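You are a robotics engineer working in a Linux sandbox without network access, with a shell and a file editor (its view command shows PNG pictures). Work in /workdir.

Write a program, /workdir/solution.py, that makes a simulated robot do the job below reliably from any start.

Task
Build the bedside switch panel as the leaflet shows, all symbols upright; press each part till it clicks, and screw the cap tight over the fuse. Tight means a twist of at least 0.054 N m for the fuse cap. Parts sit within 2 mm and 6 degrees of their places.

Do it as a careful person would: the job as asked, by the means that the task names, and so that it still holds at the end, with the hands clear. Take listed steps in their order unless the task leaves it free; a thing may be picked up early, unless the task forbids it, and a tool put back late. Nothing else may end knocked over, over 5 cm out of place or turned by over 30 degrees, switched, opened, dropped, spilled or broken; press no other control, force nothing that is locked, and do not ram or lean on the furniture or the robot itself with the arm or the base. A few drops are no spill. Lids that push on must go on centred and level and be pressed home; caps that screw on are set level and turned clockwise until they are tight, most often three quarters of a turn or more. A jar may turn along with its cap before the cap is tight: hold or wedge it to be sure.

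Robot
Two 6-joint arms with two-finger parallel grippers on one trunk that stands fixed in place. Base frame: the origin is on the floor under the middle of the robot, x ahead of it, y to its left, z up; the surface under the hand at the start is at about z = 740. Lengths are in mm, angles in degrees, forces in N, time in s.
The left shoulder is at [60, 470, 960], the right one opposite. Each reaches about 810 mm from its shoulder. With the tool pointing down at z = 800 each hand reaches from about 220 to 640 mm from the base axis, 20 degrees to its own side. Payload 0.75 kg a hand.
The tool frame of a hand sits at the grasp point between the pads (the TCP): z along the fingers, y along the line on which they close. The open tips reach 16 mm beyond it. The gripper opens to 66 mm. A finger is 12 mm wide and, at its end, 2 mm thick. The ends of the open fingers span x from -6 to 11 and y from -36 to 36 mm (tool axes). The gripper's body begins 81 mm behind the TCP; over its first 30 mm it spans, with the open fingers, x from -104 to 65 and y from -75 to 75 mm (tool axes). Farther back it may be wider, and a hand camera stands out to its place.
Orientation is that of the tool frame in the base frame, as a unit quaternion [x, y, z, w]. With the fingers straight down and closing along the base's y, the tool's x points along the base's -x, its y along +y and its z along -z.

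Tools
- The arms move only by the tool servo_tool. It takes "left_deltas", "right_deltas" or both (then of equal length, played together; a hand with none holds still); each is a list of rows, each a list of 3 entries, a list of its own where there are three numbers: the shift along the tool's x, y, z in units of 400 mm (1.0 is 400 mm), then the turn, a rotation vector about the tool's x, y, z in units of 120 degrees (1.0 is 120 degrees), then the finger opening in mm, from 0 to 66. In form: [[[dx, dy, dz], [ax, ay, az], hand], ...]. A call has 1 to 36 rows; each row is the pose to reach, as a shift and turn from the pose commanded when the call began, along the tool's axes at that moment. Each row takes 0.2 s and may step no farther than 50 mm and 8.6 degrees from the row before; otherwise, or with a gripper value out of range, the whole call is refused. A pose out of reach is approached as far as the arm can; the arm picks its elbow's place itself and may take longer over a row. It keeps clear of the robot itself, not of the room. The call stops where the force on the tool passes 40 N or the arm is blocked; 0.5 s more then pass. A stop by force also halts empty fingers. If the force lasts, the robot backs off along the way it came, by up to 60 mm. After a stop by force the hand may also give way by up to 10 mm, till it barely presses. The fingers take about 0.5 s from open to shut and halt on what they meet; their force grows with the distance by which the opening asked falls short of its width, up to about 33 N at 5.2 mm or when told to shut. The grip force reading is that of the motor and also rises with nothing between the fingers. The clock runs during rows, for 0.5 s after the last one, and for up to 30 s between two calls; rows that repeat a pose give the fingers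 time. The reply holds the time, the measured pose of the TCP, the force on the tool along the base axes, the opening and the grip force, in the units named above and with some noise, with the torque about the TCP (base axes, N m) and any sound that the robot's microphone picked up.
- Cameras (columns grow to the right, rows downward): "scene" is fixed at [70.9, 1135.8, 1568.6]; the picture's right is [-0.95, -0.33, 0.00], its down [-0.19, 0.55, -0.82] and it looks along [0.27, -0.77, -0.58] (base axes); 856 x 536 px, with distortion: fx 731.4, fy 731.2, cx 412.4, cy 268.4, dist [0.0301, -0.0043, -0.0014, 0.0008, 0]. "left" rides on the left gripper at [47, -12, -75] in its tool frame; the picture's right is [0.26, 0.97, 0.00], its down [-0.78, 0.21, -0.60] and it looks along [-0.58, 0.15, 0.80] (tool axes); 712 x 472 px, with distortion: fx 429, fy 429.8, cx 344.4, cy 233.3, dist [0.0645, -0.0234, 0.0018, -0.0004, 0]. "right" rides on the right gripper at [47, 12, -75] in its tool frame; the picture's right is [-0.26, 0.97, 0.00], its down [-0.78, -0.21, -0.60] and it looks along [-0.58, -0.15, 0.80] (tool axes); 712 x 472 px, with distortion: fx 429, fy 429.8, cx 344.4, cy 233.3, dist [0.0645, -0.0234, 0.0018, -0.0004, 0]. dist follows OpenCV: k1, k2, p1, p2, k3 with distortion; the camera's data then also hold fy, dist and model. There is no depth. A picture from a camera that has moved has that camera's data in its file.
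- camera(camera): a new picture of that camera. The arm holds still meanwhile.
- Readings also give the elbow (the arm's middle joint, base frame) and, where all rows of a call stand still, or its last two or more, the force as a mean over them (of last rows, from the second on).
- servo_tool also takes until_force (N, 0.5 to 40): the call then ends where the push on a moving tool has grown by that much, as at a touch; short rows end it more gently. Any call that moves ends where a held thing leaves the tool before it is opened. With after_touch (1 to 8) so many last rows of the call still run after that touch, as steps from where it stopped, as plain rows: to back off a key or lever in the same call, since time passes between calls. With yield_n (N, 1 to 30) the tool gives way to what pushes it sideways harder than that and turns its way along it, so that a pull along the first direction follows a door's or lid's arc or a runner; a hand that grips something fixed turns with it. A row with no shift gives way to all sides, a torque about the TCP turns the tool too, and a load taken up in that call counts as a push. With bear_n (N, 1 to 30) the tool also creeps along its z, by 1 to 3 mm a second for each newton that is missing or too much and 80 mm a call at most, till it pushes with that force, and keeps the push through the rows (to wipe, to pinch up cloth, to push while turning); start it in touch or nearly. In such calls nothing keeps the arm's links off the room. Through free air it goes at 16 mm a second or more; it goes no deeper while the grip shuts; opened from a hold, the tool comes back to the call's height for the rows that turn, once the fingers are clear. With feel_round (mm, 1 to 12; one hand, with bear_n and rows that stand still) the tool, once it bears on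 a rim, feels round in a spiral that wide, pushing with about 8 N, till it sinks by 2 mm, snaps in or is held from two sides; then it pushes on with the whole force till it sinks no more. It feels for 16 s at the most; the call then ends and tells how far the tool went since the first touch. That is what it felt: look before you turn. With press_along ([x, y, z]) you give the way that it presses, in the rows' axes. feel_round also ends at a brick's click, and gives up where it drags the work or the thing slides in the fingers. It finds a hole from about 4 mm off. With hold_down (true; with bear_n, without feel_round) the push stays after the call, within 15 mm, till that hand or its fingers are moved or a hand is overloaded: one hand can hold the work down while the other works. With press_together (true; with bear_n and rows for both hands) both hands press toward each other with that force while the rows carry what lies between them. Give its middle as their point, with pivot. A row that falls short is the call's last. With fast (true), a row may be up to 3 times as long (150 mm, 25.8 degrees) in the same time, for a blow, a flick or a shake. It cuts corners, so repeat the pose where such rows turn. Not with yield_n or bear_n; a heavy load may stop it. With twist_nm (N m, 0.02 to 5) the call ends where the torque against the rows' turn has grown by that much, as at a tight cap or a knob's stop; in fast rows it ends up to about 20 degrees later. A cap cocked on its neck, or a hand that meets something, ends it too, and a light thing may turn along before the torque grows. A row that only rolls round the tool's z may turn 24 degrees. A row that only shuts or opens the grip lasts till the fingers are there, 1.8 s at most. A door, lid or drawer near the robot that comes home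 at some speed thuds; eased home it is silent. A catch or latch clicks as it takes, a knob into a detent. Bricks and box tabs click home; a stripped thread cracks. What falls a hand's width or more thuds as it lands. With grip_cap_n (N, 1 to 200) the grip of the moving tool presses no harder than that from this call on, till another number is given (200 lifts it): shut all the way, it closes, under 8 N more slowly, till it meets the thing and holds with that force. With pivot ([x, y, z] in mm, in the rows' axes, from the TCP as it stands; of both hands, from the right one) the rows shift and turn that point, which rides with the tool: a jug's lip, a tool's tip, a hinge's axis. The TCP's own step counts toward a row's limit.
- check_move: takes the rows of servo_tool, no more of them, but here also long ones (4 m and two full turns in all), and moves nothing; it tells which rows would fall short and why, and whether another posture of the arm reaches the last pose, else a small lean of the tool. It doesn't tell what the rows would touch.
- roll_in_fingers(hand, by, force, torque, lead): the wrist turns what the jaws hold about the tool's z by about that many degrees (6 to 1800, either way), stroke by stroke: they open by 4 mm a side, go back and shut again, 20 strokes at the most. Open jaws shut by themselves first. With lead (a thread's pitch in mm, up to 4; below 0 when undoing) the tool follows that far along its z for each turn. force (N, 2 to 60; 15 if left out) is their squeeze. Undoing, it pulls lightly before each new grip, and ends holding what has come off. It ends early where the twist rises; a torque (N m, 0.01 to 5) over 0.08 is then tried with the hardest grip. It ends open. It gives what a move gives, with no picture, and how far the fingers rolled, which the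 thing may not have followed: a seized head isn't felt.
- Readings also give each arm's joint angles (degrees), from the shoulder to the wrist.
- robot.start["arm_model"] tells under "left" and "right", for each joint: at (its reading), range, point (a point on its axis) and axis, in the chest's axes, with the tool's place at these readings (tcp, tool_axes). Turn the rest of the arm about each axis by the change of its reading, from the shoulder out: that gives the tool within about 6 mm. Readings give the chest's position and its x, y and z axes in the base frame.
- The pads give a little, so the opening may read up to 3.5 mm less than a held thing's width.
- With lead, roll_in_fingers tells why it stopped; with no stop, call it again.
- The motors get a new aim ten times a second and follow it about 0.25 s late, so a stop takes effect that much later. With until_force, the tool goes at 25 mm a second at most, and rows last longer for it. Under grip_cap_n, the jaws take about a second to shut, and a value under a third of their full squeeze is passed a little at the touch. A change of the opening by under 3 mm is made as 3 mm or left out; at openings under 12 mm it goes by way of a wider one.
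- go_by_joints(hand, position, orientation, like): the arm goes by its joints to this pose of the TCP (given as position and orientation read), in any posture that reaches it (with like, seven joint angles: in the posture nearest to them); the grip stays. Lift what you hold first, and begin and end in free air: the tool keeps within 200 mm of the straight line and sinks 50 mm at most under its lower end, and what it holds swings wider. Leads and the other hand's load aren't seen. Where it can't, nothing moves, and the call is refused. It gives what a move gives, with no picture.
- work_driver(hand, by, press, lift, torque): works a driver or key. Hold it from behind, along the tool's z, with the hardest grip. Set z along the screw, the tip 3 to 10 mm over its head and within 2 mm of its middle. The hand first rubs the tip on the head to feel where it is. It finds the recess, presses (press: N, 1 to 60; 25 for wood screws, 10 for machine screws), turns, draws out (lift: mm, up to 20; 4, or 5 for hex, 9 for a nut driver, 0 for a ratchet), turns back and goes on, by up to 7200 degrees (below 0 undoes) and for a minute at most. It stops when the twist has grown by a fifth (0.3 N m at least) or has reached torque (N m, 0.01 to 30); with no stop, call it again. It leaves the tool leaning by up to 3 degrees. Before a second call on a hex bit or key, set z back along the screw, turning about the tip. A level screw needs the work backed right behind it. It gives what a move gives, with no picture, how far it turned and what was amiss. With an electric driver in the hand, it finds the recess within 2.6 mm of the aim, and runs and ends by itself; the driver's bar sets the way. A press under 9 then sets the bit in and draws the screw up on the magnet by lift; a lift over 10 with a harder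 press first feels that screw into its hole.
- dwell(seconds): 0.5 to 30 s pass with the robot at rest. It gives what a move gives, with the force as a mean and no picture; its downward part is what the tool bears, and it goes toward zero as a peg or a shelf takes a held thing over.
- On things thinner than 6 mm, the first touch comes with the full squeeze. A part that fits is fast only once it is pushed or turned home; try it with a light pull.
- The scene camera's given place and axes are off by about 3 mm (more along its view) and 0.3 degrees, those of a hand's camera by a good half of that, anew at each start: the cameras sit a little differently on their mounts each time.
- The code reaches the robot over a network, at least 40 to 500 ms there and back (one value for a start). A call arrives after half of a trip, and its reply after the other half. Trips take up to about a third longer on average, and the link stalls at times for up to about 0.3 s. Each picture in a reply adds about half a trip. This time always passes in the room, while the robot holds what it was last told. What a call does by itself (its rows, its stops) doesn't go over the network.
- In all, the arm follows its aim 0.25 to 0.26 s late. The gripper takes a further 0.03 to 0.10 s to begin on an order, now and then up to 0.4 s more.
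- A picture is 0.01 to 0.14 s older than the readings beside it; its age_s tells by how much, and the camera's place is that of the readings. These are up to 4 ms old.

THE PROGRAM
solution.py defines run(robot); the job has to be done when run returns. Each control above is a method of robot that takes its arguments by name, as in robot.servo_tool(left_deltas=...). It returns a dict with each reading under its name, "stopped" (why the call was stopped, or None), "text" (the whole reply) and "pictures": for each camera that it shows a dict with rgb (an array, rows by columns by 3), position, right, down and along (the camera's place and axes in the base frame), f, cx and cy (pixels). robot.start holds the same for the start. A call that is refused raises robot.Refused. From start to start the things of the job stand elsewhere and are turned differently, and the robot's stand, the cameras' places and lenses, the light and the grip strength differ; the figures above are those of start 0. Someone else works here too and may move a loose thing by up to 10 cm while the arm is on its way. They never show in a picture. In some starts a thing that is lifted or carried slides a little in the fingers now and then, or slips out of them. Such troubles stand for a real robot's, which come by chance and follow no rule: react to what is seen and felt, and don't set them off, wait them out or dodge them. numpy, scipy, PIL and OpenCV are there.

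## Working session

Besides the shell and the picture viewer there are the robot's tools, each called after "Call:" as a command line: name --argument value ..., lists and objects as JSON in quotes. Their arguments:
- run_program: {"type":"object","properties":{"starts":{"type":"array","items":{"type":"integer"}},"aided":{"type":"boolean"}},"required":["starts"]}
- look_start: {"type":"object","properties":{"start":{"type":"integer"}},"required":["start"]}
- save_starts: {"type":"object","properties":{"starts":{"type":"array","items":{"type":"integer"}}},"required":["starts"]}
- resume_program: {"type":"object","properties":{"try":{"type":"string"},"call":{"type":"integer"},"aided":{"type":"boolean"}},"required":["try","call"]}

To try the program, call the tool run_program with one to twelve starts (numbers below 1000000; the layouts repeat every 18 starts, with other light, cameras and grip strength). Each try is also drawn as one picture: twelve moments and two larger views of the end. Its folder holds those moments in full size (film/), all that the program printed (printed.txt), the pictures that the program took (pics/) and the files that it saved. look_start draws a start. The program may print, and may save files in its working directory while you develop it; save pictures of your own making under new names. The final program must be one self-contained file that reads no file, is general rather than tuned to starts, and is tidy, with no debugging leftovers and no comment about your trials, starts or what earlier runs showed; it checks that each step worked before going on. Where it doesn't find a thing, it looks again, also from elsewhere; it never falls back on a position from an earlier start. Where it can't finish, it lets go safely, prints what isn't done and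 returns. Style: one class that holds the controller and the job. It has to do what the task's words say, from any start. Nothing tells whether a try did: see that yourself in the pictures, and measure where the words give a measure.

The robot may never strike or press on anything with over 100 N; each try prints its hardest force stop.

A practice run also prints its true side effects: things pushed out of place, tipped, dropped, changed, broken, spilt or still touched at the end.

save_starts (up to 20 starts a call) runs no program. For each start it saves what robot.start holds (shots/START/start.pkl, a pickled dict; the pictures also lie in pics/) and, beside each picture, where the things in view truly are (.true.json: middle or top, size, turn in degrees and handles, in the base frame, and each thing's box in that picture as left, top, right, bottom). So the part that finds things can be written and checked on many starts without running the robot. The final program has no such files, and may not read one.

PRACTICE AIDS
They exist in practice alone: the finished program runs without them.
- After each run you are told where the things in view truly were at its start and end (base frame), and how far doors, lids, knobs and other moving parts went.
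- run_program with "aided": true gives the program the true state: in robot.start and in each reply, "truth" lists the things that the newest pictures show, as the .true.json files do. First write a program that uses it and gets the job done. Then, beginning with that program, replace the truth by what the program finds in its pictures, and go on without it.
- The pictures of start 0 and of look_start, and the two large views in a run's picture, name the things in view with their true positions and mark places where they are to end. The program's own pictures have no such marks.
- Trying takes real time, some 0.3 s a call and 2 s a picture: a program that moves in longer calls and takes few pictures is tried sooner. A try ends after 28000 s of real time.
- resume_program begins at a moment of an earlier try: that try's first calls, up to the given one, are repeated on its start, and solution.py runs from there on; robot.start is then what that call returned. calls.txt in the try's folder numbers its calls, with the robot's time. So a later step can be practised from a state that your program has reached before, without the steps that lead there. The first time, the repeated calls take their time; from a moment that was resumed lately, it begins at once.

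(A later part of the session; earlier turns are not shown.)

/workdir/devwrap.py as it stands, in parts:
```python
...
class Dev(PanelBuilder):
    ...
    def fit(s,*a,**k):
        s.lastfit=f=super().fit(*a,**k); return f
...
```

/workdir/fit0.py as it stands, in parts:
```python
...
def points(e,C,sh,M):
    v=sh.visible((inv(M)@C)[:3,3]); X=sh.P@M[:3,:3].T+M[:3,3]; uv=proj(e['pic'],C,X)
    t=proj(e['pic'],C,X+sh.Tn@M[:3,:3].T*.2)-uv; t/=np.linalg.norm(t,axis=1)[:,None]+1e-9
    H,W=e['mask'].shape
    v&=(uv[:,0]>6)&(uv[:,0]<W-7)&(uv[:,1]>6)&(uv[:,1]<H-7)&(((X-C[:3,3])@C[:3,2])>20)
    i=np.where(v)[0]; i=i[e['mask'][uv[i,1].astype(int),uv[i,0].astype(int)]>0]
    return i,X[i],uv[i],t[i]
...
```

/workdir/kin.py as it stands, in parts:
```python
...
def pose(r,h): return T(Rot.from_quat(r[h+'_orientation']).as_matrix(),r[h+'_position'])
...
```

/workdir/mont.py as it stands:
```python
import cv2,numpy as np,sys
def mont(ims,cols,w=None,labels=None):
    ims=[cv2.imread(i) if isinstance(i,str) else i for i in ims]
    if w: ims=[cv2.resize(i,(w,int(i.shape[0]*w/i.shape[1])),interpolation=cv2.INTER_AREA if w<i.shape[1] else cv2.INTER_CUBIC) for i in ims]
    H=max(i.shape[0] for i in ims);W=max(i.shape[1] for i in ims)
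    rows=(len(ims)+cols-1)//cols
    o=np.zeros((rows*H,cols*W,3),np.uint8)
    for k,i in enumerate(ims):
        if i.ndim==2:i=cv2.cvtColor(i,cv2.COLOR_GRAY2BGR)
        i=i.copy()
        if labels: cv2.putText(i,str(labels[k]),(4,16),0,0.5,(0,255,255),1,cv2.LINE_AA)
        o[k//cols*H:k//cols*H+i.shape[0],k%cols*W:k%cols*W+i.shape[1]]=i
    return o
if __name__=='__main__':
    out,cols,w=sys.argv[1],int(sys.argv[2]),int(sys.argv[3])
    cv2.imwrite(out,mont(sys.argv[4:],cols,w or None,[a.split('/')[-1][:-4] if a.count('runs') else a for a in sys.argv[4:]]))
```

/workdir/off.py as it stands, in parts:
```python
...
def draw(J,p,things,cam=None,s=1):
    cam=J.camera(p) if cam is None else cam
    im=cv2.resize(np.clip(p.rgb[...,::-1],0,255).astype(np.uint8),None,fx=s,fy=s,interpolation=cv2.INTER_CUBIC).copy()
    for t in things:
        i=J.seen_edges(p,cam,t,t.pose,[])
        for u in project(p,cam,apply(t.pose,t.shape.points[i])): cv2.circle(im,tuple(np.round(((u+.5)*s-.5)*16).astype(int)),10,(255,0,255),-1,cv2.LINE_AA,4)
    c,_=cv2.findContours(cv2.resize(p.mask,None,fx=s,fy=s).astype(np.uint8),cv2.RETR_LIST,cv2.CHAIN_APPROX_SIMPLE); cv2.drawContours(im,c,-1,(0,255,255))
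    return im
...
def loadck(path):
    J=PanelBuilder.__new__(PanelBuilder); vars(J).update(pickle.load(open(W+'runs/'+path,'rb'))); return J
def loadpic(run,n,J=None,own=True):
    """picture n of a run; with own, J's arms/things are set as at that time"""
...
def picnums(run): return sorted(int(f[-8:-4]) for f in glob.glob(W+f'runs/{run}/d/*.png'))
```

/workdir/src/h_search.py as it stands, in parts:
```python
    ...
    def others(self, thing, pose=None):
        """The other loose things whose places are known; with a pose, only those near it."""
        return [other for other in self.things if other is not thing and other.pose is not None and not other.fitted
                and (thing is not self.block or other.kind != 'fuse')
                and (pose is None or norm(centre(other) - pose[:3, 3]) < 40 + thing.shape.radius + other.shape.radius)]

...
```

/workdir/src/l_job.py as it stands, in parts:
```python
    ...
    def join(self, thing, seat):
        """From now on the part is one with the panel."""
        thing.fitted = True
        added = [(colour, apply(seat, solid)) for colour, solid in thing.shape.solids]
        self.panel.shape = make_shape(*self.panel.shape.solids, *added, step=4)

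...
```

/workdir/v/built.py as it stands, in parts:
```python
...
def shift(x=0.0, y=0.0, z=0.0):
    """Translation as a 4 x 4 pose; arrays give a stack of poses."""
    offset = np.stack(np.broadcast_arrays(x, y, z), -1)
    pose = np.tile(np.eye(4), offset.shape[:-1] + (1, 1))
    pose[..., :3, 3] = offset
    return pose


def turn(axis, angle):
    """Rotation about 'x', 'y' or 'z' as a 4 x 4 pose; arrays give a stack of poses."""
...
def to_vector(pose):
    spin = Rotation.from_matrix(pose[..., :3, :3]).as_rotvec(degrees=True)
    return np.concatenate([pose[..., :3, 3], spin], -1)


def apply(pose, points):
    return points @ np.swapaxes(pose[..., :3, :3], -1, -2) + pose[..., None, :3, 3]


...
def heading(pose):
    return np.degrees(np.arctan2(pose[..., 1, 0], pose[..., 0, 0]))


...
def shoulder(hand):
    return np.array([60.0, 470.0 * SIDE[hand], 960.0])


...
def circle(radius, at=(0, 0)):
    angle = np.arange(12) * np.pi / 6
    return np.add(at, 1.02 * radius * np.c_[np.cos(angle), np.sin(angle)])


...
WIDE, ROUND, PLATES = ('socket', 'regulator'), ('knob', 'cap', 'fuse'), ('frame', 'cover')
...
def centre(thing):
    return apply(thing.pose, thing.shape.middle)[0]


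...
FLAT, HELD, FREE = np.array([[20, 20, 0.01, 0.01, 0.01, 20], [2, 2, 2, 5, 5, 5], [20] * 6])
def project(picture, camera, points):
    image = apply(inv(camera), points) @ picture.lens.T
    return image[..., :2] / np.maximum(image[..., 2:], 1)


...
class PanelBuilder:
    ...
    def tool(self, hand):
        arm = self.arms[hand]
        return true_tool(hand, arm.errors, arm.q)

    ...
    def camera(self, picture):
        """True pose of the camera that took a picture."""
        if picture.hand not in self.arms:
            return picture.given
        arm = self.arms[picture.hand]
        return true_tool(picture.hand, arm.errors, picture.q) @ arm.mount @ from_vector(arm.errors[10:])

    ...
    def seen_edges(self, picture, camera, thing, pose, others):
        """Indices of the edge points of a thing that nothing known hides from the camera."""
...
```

```bash
cd /workdir && cut -c1-190 runs/015_start10/log.txt | grep -v "  find"
```

```text
#205   plan light left lean 0 q [43.0 20.0 131.0 -1.0 26.0 -78.0] -> [457.0 278.0 9.5] y-100.0 t86.0 1.3s
#207   observe light True 0.82/132 [303.6 294.9 9.5] y60.1 t86.0  moved 0.1 0.1 | true light d=[-3.0 3.9 -0.3] y60 t86 z739.0
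#207   plan light left lean 0 q [43.0 20.0 131.0 -1.0 26.0 -78.0] -> [457.0 278.0 9.5] y-100.0 t86.0 1.2s
#212   hold light w 43.8 0.68/85 [-0.7 -0.4 1.5 -0.4 0.6 0.4] | true light d=[-2.6 4.8 0.9] y-104 t86 z759.0
#214     slide push 0 miss [2.5 -0.3 0.5] F [-2.6 2.0 4.1] w 43.8
#216 ==== take light real 18 sim 361
#216   plan light left lean 45 q [4.0 42.0 101.0 54.0 56.0 -136.0] -> [460.0 295.0 0.0] y80.0 t0.0 1.0s
#218   observe light True 0.76/167 [459.4 278.3 9.5] y-99.5 t86.0 known moved 0.6 0.5 | true light d=[-2.7 5.4 -0.3] y-100 t86 z739.0
#218   plan light left lean 45 q [4.0 42.0 101.0 54.0 56.0 -136.0] -> [460.0 295.0 0.0] y80.0 t0.0 1.3s
#225   hold light w 43.8 0.88/105 [0.7 -2.0 0.4 -1.6 -1.4 -0.5] | true light d=[-4.5 4.6 0.3] y80 t0 z763.0
#227     slide push 0 miss [1.2 -1.1 1.7] F [-3.6 2.0 2.6] w 43.8
#229 ==== take light real 38 sim 387
#229   plan light left lean 0 q [25.0 33.0 99.0 -1.0 45.0 105.0] -> None 0.0s
#231   observe light True 0.87/167 [463.0 295.2 0.0] y79.3 t0.0 known moved 2.2 0.7 | true light d=[-3.0 5.2 -0.6] y79 t0 z740.0
#231   plan light left lean 0 q [25.0 33.0 99.0 -1.0 45.0 104.0] -> None 0.0s
#239   hold light w 43.8 0.75/102 [-0.3 0.6 0.7 -0.0 -0.5 -0.4] | true light d=[-2.2 5.4 1.1] y-91 t1 z817.0
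#239   aim 0.63/276 panel moved [2.0 0.7 0.0 0.0 -0.0 1.1] | true base d=[-1.7 2.9 3.0] y-90 t0 z740.0
#243     slide push 0 miss [3.4 -3.2 19.2] F [-6.8 6.3 32.6] w 43.9
#244    STOPPED stopped in row 1 (left hand): the force on the tool passed its limit at 40 N (the readings are from after the stop); the commanded pose is now the mea
#244     slide push 6 miss [3.2 -3.2 21.3] F [-1.3 0.9 1.6] w 43.9
#252     slide push 0 miss [-0.4 -2.6 6.4] F [-0.9 -1.2 10.3] w 0.0
#253     slide push 10 miss [-0.3 -2.8 5.9] F [-1.0 -0.8 23.8] w 0.0
#254     slide push 18 miss [-0.4 -3.0 5.8] F [1.6 -3.0 34.9] w 0.0
#255     slide push 25 miss [-0.4 -3.0 5.7] F [-3.1 2.1 38.3] w 0.0
#256    STOPPED stopped in row 1 (left hand): the force on the tool passed its limit at 41 N (the readings are from after the stop); the commanded pose is now the mea
#256     slide push 31 miss [-0.1 -3.9 6.7] F [-0.4 0.8 -0.3] w 0.0
#258 ==== light real 68 sim 426
#258   plan light left lean 10 q [66.0 54.0 59.0 5.0 57.0 142.0] -> None 0.0s
#260   observe light True 0.70/168 [293.7 -64.4 0.0] y-98.7 t0.0 known moved 0.5 1.3 | true light d=[-0.3 3.6 -0.6] y-100 t0 z740.0
#260   plan light left lean 10 q [66.0 53.0 59.0 5.0 57.0 -36.0] -> None 0.0s
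#262   observe light True 0.24/135 [293.4 -65.8 0.0] y-99.0 t0.0 known moved 1.5 0.3 | true light d=[-0.6 2.2 -0.6] y-100 t0 z740.0
#262   plan light left lean 10 q [66.0 54.0 58.0 5.0 57.0 -36.0] -> None 0.0s
#270   hold light w 43.8 0.84/95 [-0.7 0.5 3.3 -0.6 0.4 -0.8] | true light d=[-1.5 4.5 0.8] y-89 t0 z823.0
#270   aim 0.52/245 panel moved [0.0 -0.5 0.0 0.0 0.0 -1.4] | true base d=[-2.2 2.8 9.7] y-90 t0 z740.0
#276     slide push 0 miss [2.6 -3.6 19.5] F [-9.2 10.2 30.9] w 43.9
#277    STOPPED stopped in row 1 (left hand): the force on the tool passed its limit at 40 N (the readings are from after the stop); the commanded pose is now the mea
#277     slide push 6 miss [4.5 -5.9 20.3] F [-1.6 1.9 -0.3] w 43.9
#285    STOPPED stopped in row 7 (left hand): the force on the tool passed its limit at 40 N (the readings are from after the stop); the commanded pose is now the mea
#285     slide push 0 miss [3.0 -6.8 23.3] F [-1.3 1.2 -0.6] w 0.0
#286     slide push 10 miss [-2.8 0.6 -5.8] F [0.6 -1.2 1.8] w 0.0
#287     slide push 18 miss [-3.0 1.9 -6.2] F [1.0 -1.9 -0.5] w 0.0
#288     slide push 25 miss [-3.2 3.4 -6.9] F [-0.6 -0.1 1.3] w 0.0
#289     slide push 31 miss [-6.2 6.2 -11.2] F [0.9 -2.3 3.7] w 0.0
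#290     slide push 36 miss [-6.3 6.1 -11.8] F [3.0 -3.5 13.7] w 0.0
#292 ==== lamp real 109 sim 477
#292   plan lamp left lean 40 q [11.0 39.0 105.0 -2.0 73.0 -1.0] -> [475.0 340.0 0.0] y100.0 t0.0 1.6s
#294   observe lamp True 0.81/153 [309.8 433.4 9.5] y168.7 t86.0  moved 0.3 0.6 | true lamp d=[-5.2 5.0 -0.3] y168 t86 z739.0
#294   plan lamp left lean 40 q [11.0 39.0 105.0 -2.0 73.0 -0.0] -> [475.0 340.0 0.0] y100.0 t0.0 1.0s
#302   hold lamp w 43.8 0.93/89 [-0.9 -0.0 1.2 -0.7 -0.2 -0.4] | true lamp d=[-3.3 5.4 0.2] y99 t1 z761.0
#305     slide push 0 miss [1.7 1.0 1.7] F [0.9 0.2 2.6] w 43.8
#307 ==== take lamp real 129 sim 502
#307   plan lamp left lean 0 q [19.0 32.0 100.0 -1.0 45.0 118.0] -> None 0.0s
#309   observe lamp True 0.89/167 [478.0 340.9 -0.0] y102.9 t0.0 known moved 1.4 2.9 | true lamp d=[-3.0 5.9 -0.7] y102 t0 z740.0
#309   plan lamp left lean 0 q [19.0 33.0 100.0 -1.0 45.0 121.0] -> None 0.0s
#315   hold lamp w 43.8 0.71/97 [-0.4 0.2 0.1 -0.0 -0.1 -0.1] | true lamp d=[-0.8 4.7 1.5] y-91 t0 z820.0
#315 !! SETBACK <run_path>.Setback: the panel has moved
#317 ==== take lamp real 146 sim 524
#317   plan lamp left lean 0 q [49.0 33.0 81.0 -1.0 64.0 -41.0] -> None 0.0s
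#319   observe lamp False 0.31/166 [388.2 109.7 81.1] y-90.3 t0.1 known moved 0.0 0.0 | true lamp d=[-1.8 -9.3 29.5] y-81 t86 z797.0
#400 !! SETBACK <run_path>.Setback: it is nowhere to be seen
#476 !! SETBACK <run_path>.Setback: it is nowhere to be seen
#552 !! SETBACK <run_path>.Setback: it is nowhere to be seen
#552 ==== end real 396 sim 839
```

```bash
cd /workdir && cat > show.py <<'E'
"show.py run n1 n2 ...: pictures with believed outlines -> v/m.png"
from off import *
run=sys.argv[1]; fs=[]
for n in sys.argv[2:]:
    raw=n.endswith('r'); n=int(n.rstrip('r'))
    J,p=loadpic(run,n)
    for a_h,a in J.arms.items():
        if a.held is not None: a.held.pose=J.tool(a_h)@inv(a.grip)
    for t in J.parts:
        if t.fitted: t.pose=J.panel.pose@t.seat
    im=draw(J,p,[] if raw else [t for t in J.things if t.pose is not None]); fs.append('v/%d.png'%n); cv2.imwrite(fs[-1],im)
import subprocess; subprocess.run(['python3','mont.py','v/m.png',str(min(len(fs),3 if len(fs)!=4 else 2)),'712' if len(fs) in(1,2,4) else '600']+fs)
E
python3 show.py 015_start10 231 239 270 315
```

```text
(no output)
```

View /workdir/v/m.png

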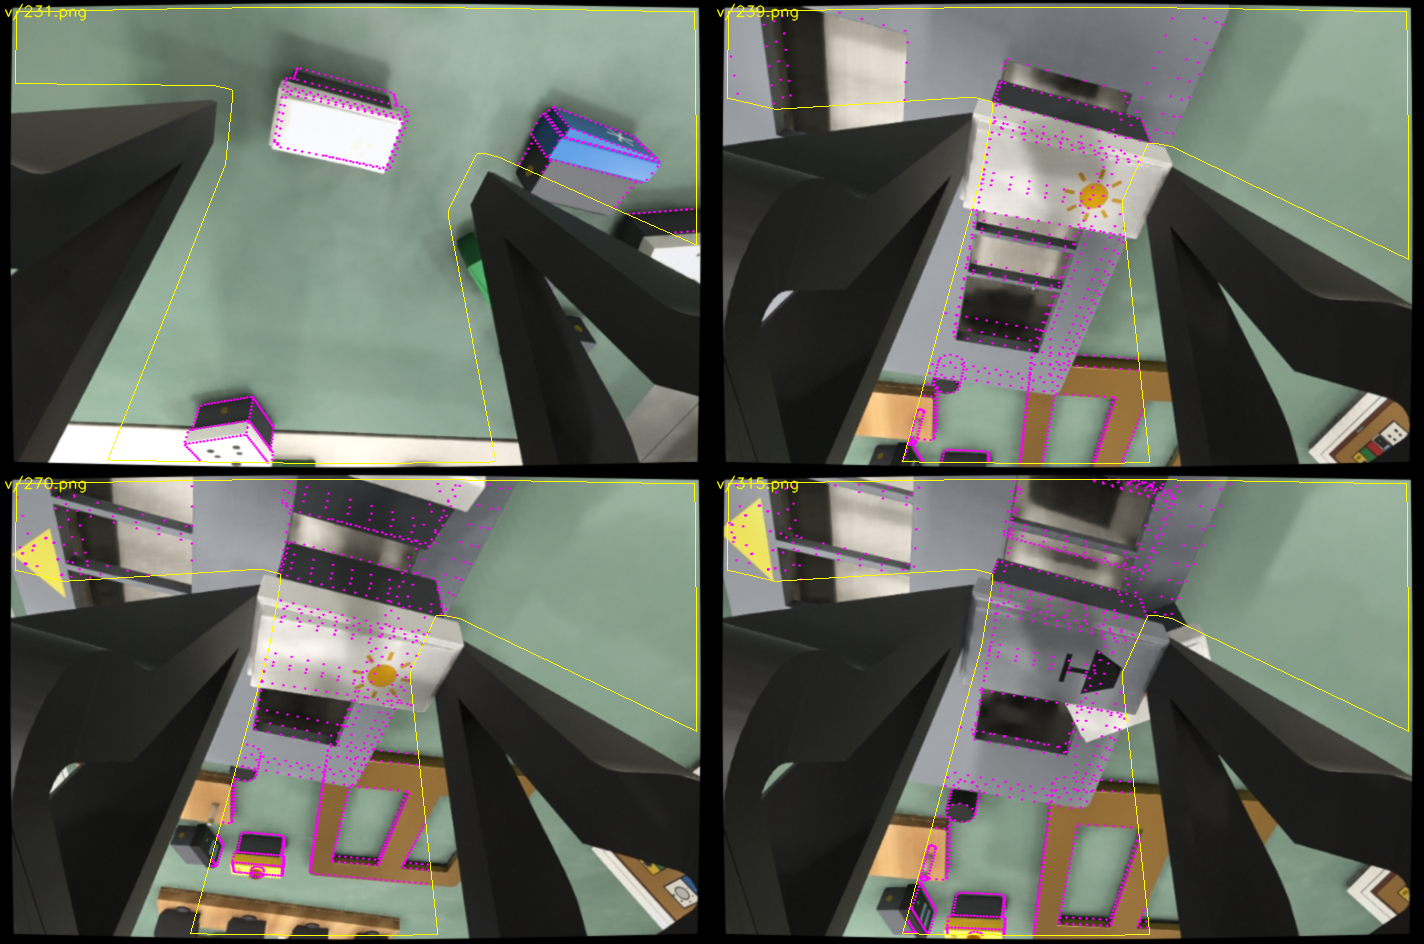

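```bash
cd /workdir && cat >> off.py <<'E'
def rebuild(J):
    """panel shape with the fitted parts"""
    for t in J.parts:
        if t.fitted: J.join(t,t.seat)
    for h,a in J.arms.items():
        if a.held is not None: a.held.pose=J.tool(h)@inv(a.grip)
def drawfit(J,p,t,pose,others=(),s=2,im=None,col=(255,0,255)):
    cam=J.camera(p)
    if im is None: im=cv2.resize(np.clip(p.rgb[...,::-1],0,255).astype(np.uint8),None,fx=s,fy=s,interpolation=cv2.INTER_CUBIC).copy()
    i=J.seen_edges(p,cam,t,pose,others)
    for u in project(p,cam,apply(pose,t.shape.points[i])): cv2.circle(im,tuple(np.round(((u+.5)*s-.5)*16).astype(int)),20,col,-1,cv2.LINE_AA,4)
    return im
E
cat > t.py <<'E'
from off import *
J,p=loadpic('015_start10',239); rebuild(J)
h=J.arms['left'].held
f=J.fit(h,[p],HELD,reach=7); h.pose=f.pose
im=drawfit(J,p,J.panel,J.panel.pose,[h],s=3)
im=drawfit(J,p,h,h.pose,[],s=3,im=im,col=(255,255,0))
for reach in (7,4,2.5):
    f=J.fit(J.panel,[p],FLAT*[.2,.2,1,1,1,.1],others=[h],reach=reach); print(reach,f.share,f.count,f.pose[:3,3],heading(f.pose))
f=J.fit(J.panel,[p],FLAT*[.2,.2,1,1,1,.1],others=[h],reach=7)
im=drawfit(J,p,J.panel,f.pose,[h],s=3,im=im,col=(0,255,0))
cv2.imwrite('v/m.png',im[:1250,:1700])
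for t in p.truth:
    if 'light' in t['name'] or 'frame' in t['name']: print(t)
E
python3 t.py
```

```text
7 0.6327237 276 [355.77  97.9  740.  ] -88.60884223230687
4 0.62669986 275 [355.71  97.85 740.  ] -88.53651963382474
2.5 0.6451148 274 [355.69  97.84 740.  ] -88.51454375534827
{'name': 'grid frame', 'centre': [357.0, 95.0, 793.0], 'size': [198.0, 148.0, 11.0], 'yaw': -90.0, 'tilt': 0, 'foot_top_z': [787.0, 798.0]}
{'name': 'light switch', 'centre': [392.0, 152.0, 834.0], 'size': [22.0, 45.0, 35.0], 'yaw': -91.0, 'tilt': 1, 'foot_top_z': [817.0, 852.0]}
{'name': 'light switch', 'centre': [294.0, -68.0, 758.0], 'size': [22.0, 45.0, 35.0], 'yaw': -100.0, 'tilt': 0, 'foot_top_z': [740.0, 775.0]}
```

View /workdir/v/m.png

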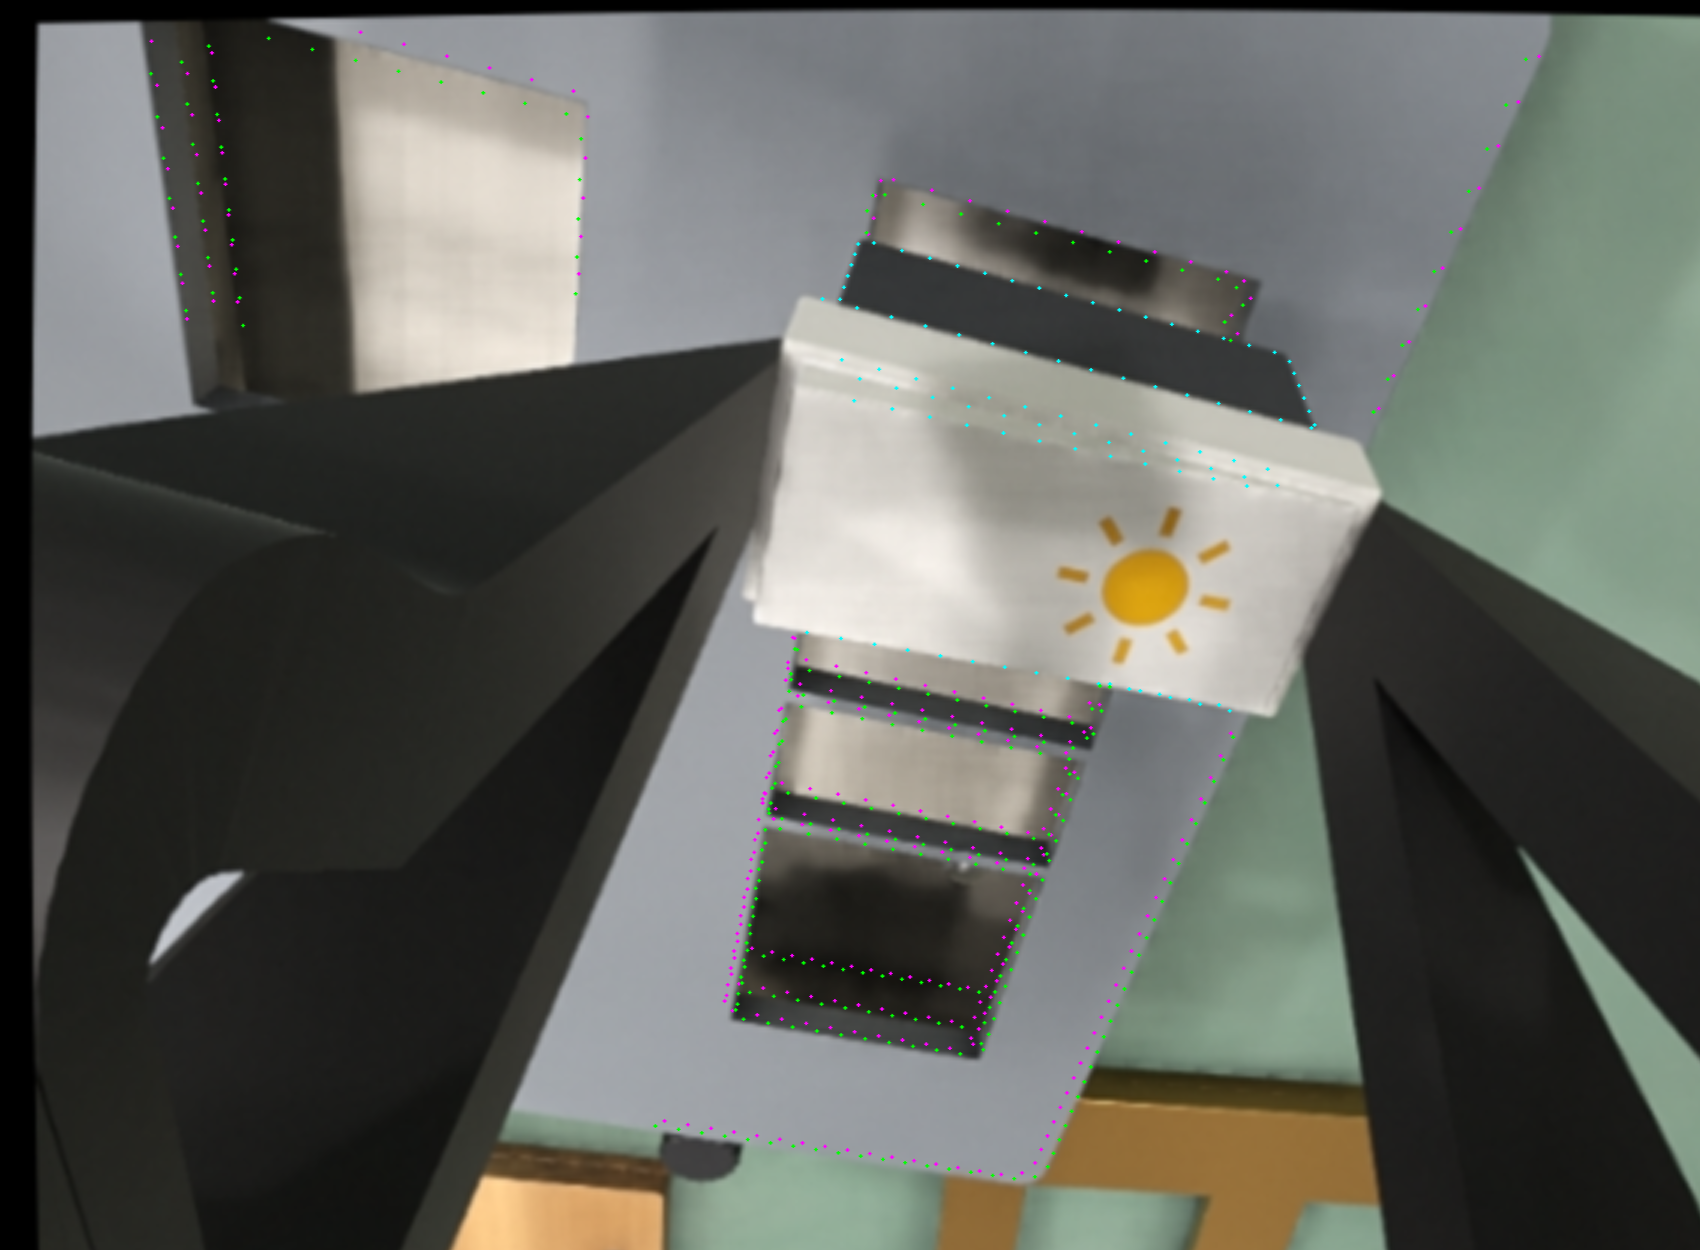

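```bash
cd /workdir && cat > t.py <<'E'
from off import *
for n in (239,270,315,197):
    J,p=loadpic('015_start10' if n>200 else '014_start10',n)
    for t in J.parts[1:]: t.fitted=False
    rebuild(J)
    h=J.arms['left'].held
    f=J.fit(h,[p],HELD,reach=7); h.pose=f.pose
    for fr in ([4,4,.01,.01,.01,2],[4,4,2,.01,.01,2],[4,4,2,.3,.3,2],[4,4,3,1,1,2]):
        f=J.fit(J.panel,[p],np.array(fr),others=[h],reach=7); f=J.fit(J.panel,[p],np.array(fr),f.pose,others=[h],reach=3); print(n,fr,'%.2f'%f.share,f.count,to_vector(inv(J.panel.pose)@f.pose),(inv(f.pose@h.seat)@h.pose)[:3,3])
    T=[t for t in p.truth if t['foot_top_z'][0]>800]; print([(t['centre'],t['yaw']) for t in T], (inv(shift(357,95,740)@turn('z',-90)@h.seat)@shift(*T[0]['centre']))[:3,3])
E
python3 t.py
```

```text
239 [4, 4, 0.01, 0.01, 0.01, 2] 0.65 274 [ 2.06  0.63  0.    0.   -0.    1.21] [-2.6   0.51 41.18]
239 [4, 4, 2, 0.01, 0.01, 2] 0.89 274 [ 0.23  0.75  1.67 -0.   -0.    0.67] [-1.11 -0.19 39.52]
239 [4, 4, 2, 0.3, 0.3, 2] 0.88 274 [ 0.5   0.62  1.62 -0.16 -0.22  0.64] [-1.09 -0.31 39.89]
239 [4, 4, 3, 1, 1, 2] 0.88 274 [ 0.51  0.6   1.62 -0.19 -0.23  0.63] [-1.1  -0.33 39.91]
[([392.0, 152.0, 834.0], -91.0)] [-0.75  0.   57.4 ]
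270 [4, 4, 0.01, 0.01, 0.01, 2] 0.47 260 [-0.22 -0.38  0.   -0.   -0.   -1.11] [-2.36  1.07 47.88]
270 [4, 4, 2, 0.01, 0.01, 2] 0.71 256 [-1.67  0.31  1.67 -0.   -0.   -0.51] [-0.53  0.77 46.2 ]
270 [4, 4, 2, 0.3, 0.3, 2] 0.70 256 [-1.62  0.29  1.65 -0.03 -0.05 -0.51] [-0.52  0.75 46.27]
270 [4, 4, 3, 1, 1, 2] 0.70 256 [-1.61  0.29  1.66 -0.04 -0.05 -0.51] [-0.51  0.74 46.28]
[([393.0, 130.0, 841.0], -89.0)] [-1.25  1.   64.4 ]
315 [4, 4, 0.01, 0.01, 0.01, 2] 0.49 266 [-0.93 -1.18  0.   -0.   -0.    1.52] [ 1.21 -0.68 44.51]
315 [4, 4, 2, 0.01, 0.01, 2] 0.79 258 [-1.47 -0.82  1.71  0.   -0.    1.26] [ 1.59 -1.1  42.8 ]
315 [4, 4, 2, 0.3, 0.3, 2] 0.80 258 [-1.27 -0.88  1.56 -0.1  -0.17  1.25] [ 1.61 -1.18 43.03]
315 [4, 4, 3, 1, 1, 2] 0.79 258 [-1.25 -0.9   1.55 -0.13 -0.19  1.24] [ 1.61 -1.2  43.07]
[([389.0, 105.0, 837.0], -91.0)] [ 1.25 -3.   60.4 ]
197 [4, 4, 0.01, 0.01, 0.01, 2] 0.63 23 [-1.24 -1.06  0.    0.    0.   -1.34] [ 0.69 -4.31 21.79]
197 [4, 4, 2, 0.01, 0.01, 2] 0.75 23 [-2.33 -0.57  1.32 -0.   -0.   -0.13] [ 1.69 -4.81 20.46]
197 [4, 4, 2, 0.3, 0.3, 2] 0.74 23 [-2.28 -0.56  1.32 -0.12 -0.01 -0.19] [ 1.65 -4.97 20.46]
197 [4, 4, 3, 1, 1, 2] 0.76 21 [-2.6  -0.44  1.71 -0.67 -0.19 -0.1 ] [ 2.18 -5.73 20.01]
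[([352.0, 95.0, 812.0], -90.0)] [ 0. -5. 25.]
```

```bash
cd /workdir && cat > t.py <<'E'
from off import *
J=loadck('013_start10/ck_59.pkl')
print({h:a.errors for h,a in J.arms.items()})
for run,ns in (('013_start10',[n for n in picnums('013_start10') if n<=59]),('014_start10',picnums('014_start10')),('015_start10',[n for n in picnums('015_start10') if n<316])):
  for n in ns:
    if n>59: K,p=loadpic(run,n); rebuild(K)
    else: K=J; p=loadpic(run,n,J,False)[1]
    out=[]
    if K.arms[p.hand].held is not None: continue
    for t in K.things:
        if t.pose is None or t.fitted or t.kind in ROUND: continue
        d=norm(K.camera(p)[:3,3]-centre(t))
        if d>(400 if t.shape.radius>100 else 200): continue
        f=K.fit(t,[p],np.array([9,9,9,.01,.01,9]),others=K.others(t,t.pose))
        if f.share>.65 and f.count>90: out.append('%s d%d z%.1f'%(t.kind,d,f.pose[2,3]-t.pose[2,3]))
    if out: print(n,p.hand,'r%.0f'%norm((K.camera(p)[:3,3]-shoulder(p.hand))[:2]),p.q.round(),*out)
E
python3 t.py
```

```text
{'left': array([-0.78,  0.18,  0.16,  1.32,  2.42, -0.34, -0.  ,  5.26,  4.24,  2.62, -1.44, -0.5 , -2.32, -0.14,  0.04,  0.05]), 'right': array([ 0.08,  0.12, -0.09,  1.83, -3.58, -3.3 ,  0.01, -5.26, -4.24,  2.65, -1.  ,  1.99, -1.38, -0.09, -0.01, -0.02])}
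5 right r513 [43. 40. 49.  0. 82. -1.] base d393 z0.4
7 right r483 [31. 38. 49.  0. 94.  1.] cover d325 z-0.4
24 left r502 [43. 39. 51.  0. 81. -2.] base d287 z0.6 cover d395 z-0.0
26 left r477 [30. 37. 50. -0. 93.  1.] base d306 z0.4
32 left r417 [15. 22. 75. -0. 83. -0.] frame d314 z-0.1
34 left r238 [ 20. -10. 116.   3.  83.  19.] frame d395 z0.2
38 left r394 [-2. 18. 81. -0. 81. -2.] frame d328 z-0.8
40 left r407 [ 15.  20.  96. -12.  64. -71.] base d351 z-0.5 frame d234 z-0.1
42 left r314 [  8.   7. 119.   4.  42. -26.] frame d236 z0.1
44 left r445 [ 9. 36. 70.  6. 89. 23.] frame d235 z0.0
46 left r449 [10. 24. 90.  9. 68. 66.] frame d235 z0.3
48 left r460 [37. 32. 67. -1. 79.  7.] base d271 z0.1
51 right r561 [40. 51. 43. -1. 90. 73.] cover d235 z0.1
53 right r467 [41. 32. 79. -7. 63. 32.] cover d236 z0.1
55 right r482 [ 35.  41.  61.  -1.  81. -22.] cover d236 z-0.0
57 right r543 [ 39.  50.  45. -11.  91. -78.] cover d234 z0.1
59 right r571 [52. 48. 53.  4. 53. -8.] base d274 z-0.0
62 left r335 [ 43.  20. 112.  -1.  46.   1.] base d270 z-1.1 light d195 z1.3
64 left r305 [ 46.   3. 106.  -8.  76. -43.] base d380 z0.6
66 left r358 [46. 19. 85. -1. 93.  0.] base d364 z-1.0 frame d399 z-0.4
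68 left r348 [ 44.   7. 100.   6.  78.  42.] base d379 z-1.4
70 left r303 [ 39.  15. 115.  -8.  55. -32.] cooling d181 z0.6
72 left r351 [ 30.  24. 103.   9.  68.  24.] frame d270 z-0.1 cooling d182 z-0.8
74 left r293 [ 36.  14. 121.  -1.  42.  -4.] base d296 z-1.7 cooling d159 z0.8
87 left r417 [48. 31. 92. -1. 54. 21.] base d239 z-0.5 light d159 z1.3
102 left r400 [ 62.  31.  94.  -1.  53. -21.] housekeeping d156 z2.0
118 right r503 [44. 54. 60. 31. 94. 53.] holder d166 z1.8
134 left r553 [ 54.  36.  80.   7.  54. 132.] socket d173 z1.1
136 left r447 [  -9.   27.   96.   -2.   55. -101.] frame d271 z0.1 socket d174 z-0.4
147 left r554 [ 54.  36.  80.   7.  55. 132.] regulator d167 z1.2
161 right r482 [ 64.  35.  86. -22.  51.  65.] base d348 z-0.7 light d169 z2.1 cover d307 z0.7
175 left r435 [ 35.  30.  87.  -1.  60. -57.] base d209 z0.1
190 left r414 [  9.  27. 100.  -1.  51. -79.] frame d163 z0.4
207 left r285 [ 40.   9. 131.  -1.  37. -80.] base d268 z1.3 light d155 z1.1
218 left r415 [  -3.   39.   99.   48.   63. -134.] base d375 z0.5 light d170 z-0.1
231 left r470 [ 27.  26.  97.  -1.  54. 106.] light d172 z0.7
260 left r621 [ 66.  49.  55.   5.  66. 143.] base d256 z2.0 light d175 z3.7
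262 left r504 [ 64.  44.  65.   5.  59. -37.] light d171 z2.8
294 left r331 [11. 36. 97. -2. 85. -1.] lamp d164 z1.0
309 left r477 [ 20.  26.  97.  -1.  54. 119.] lamp d171 z-0.3
```

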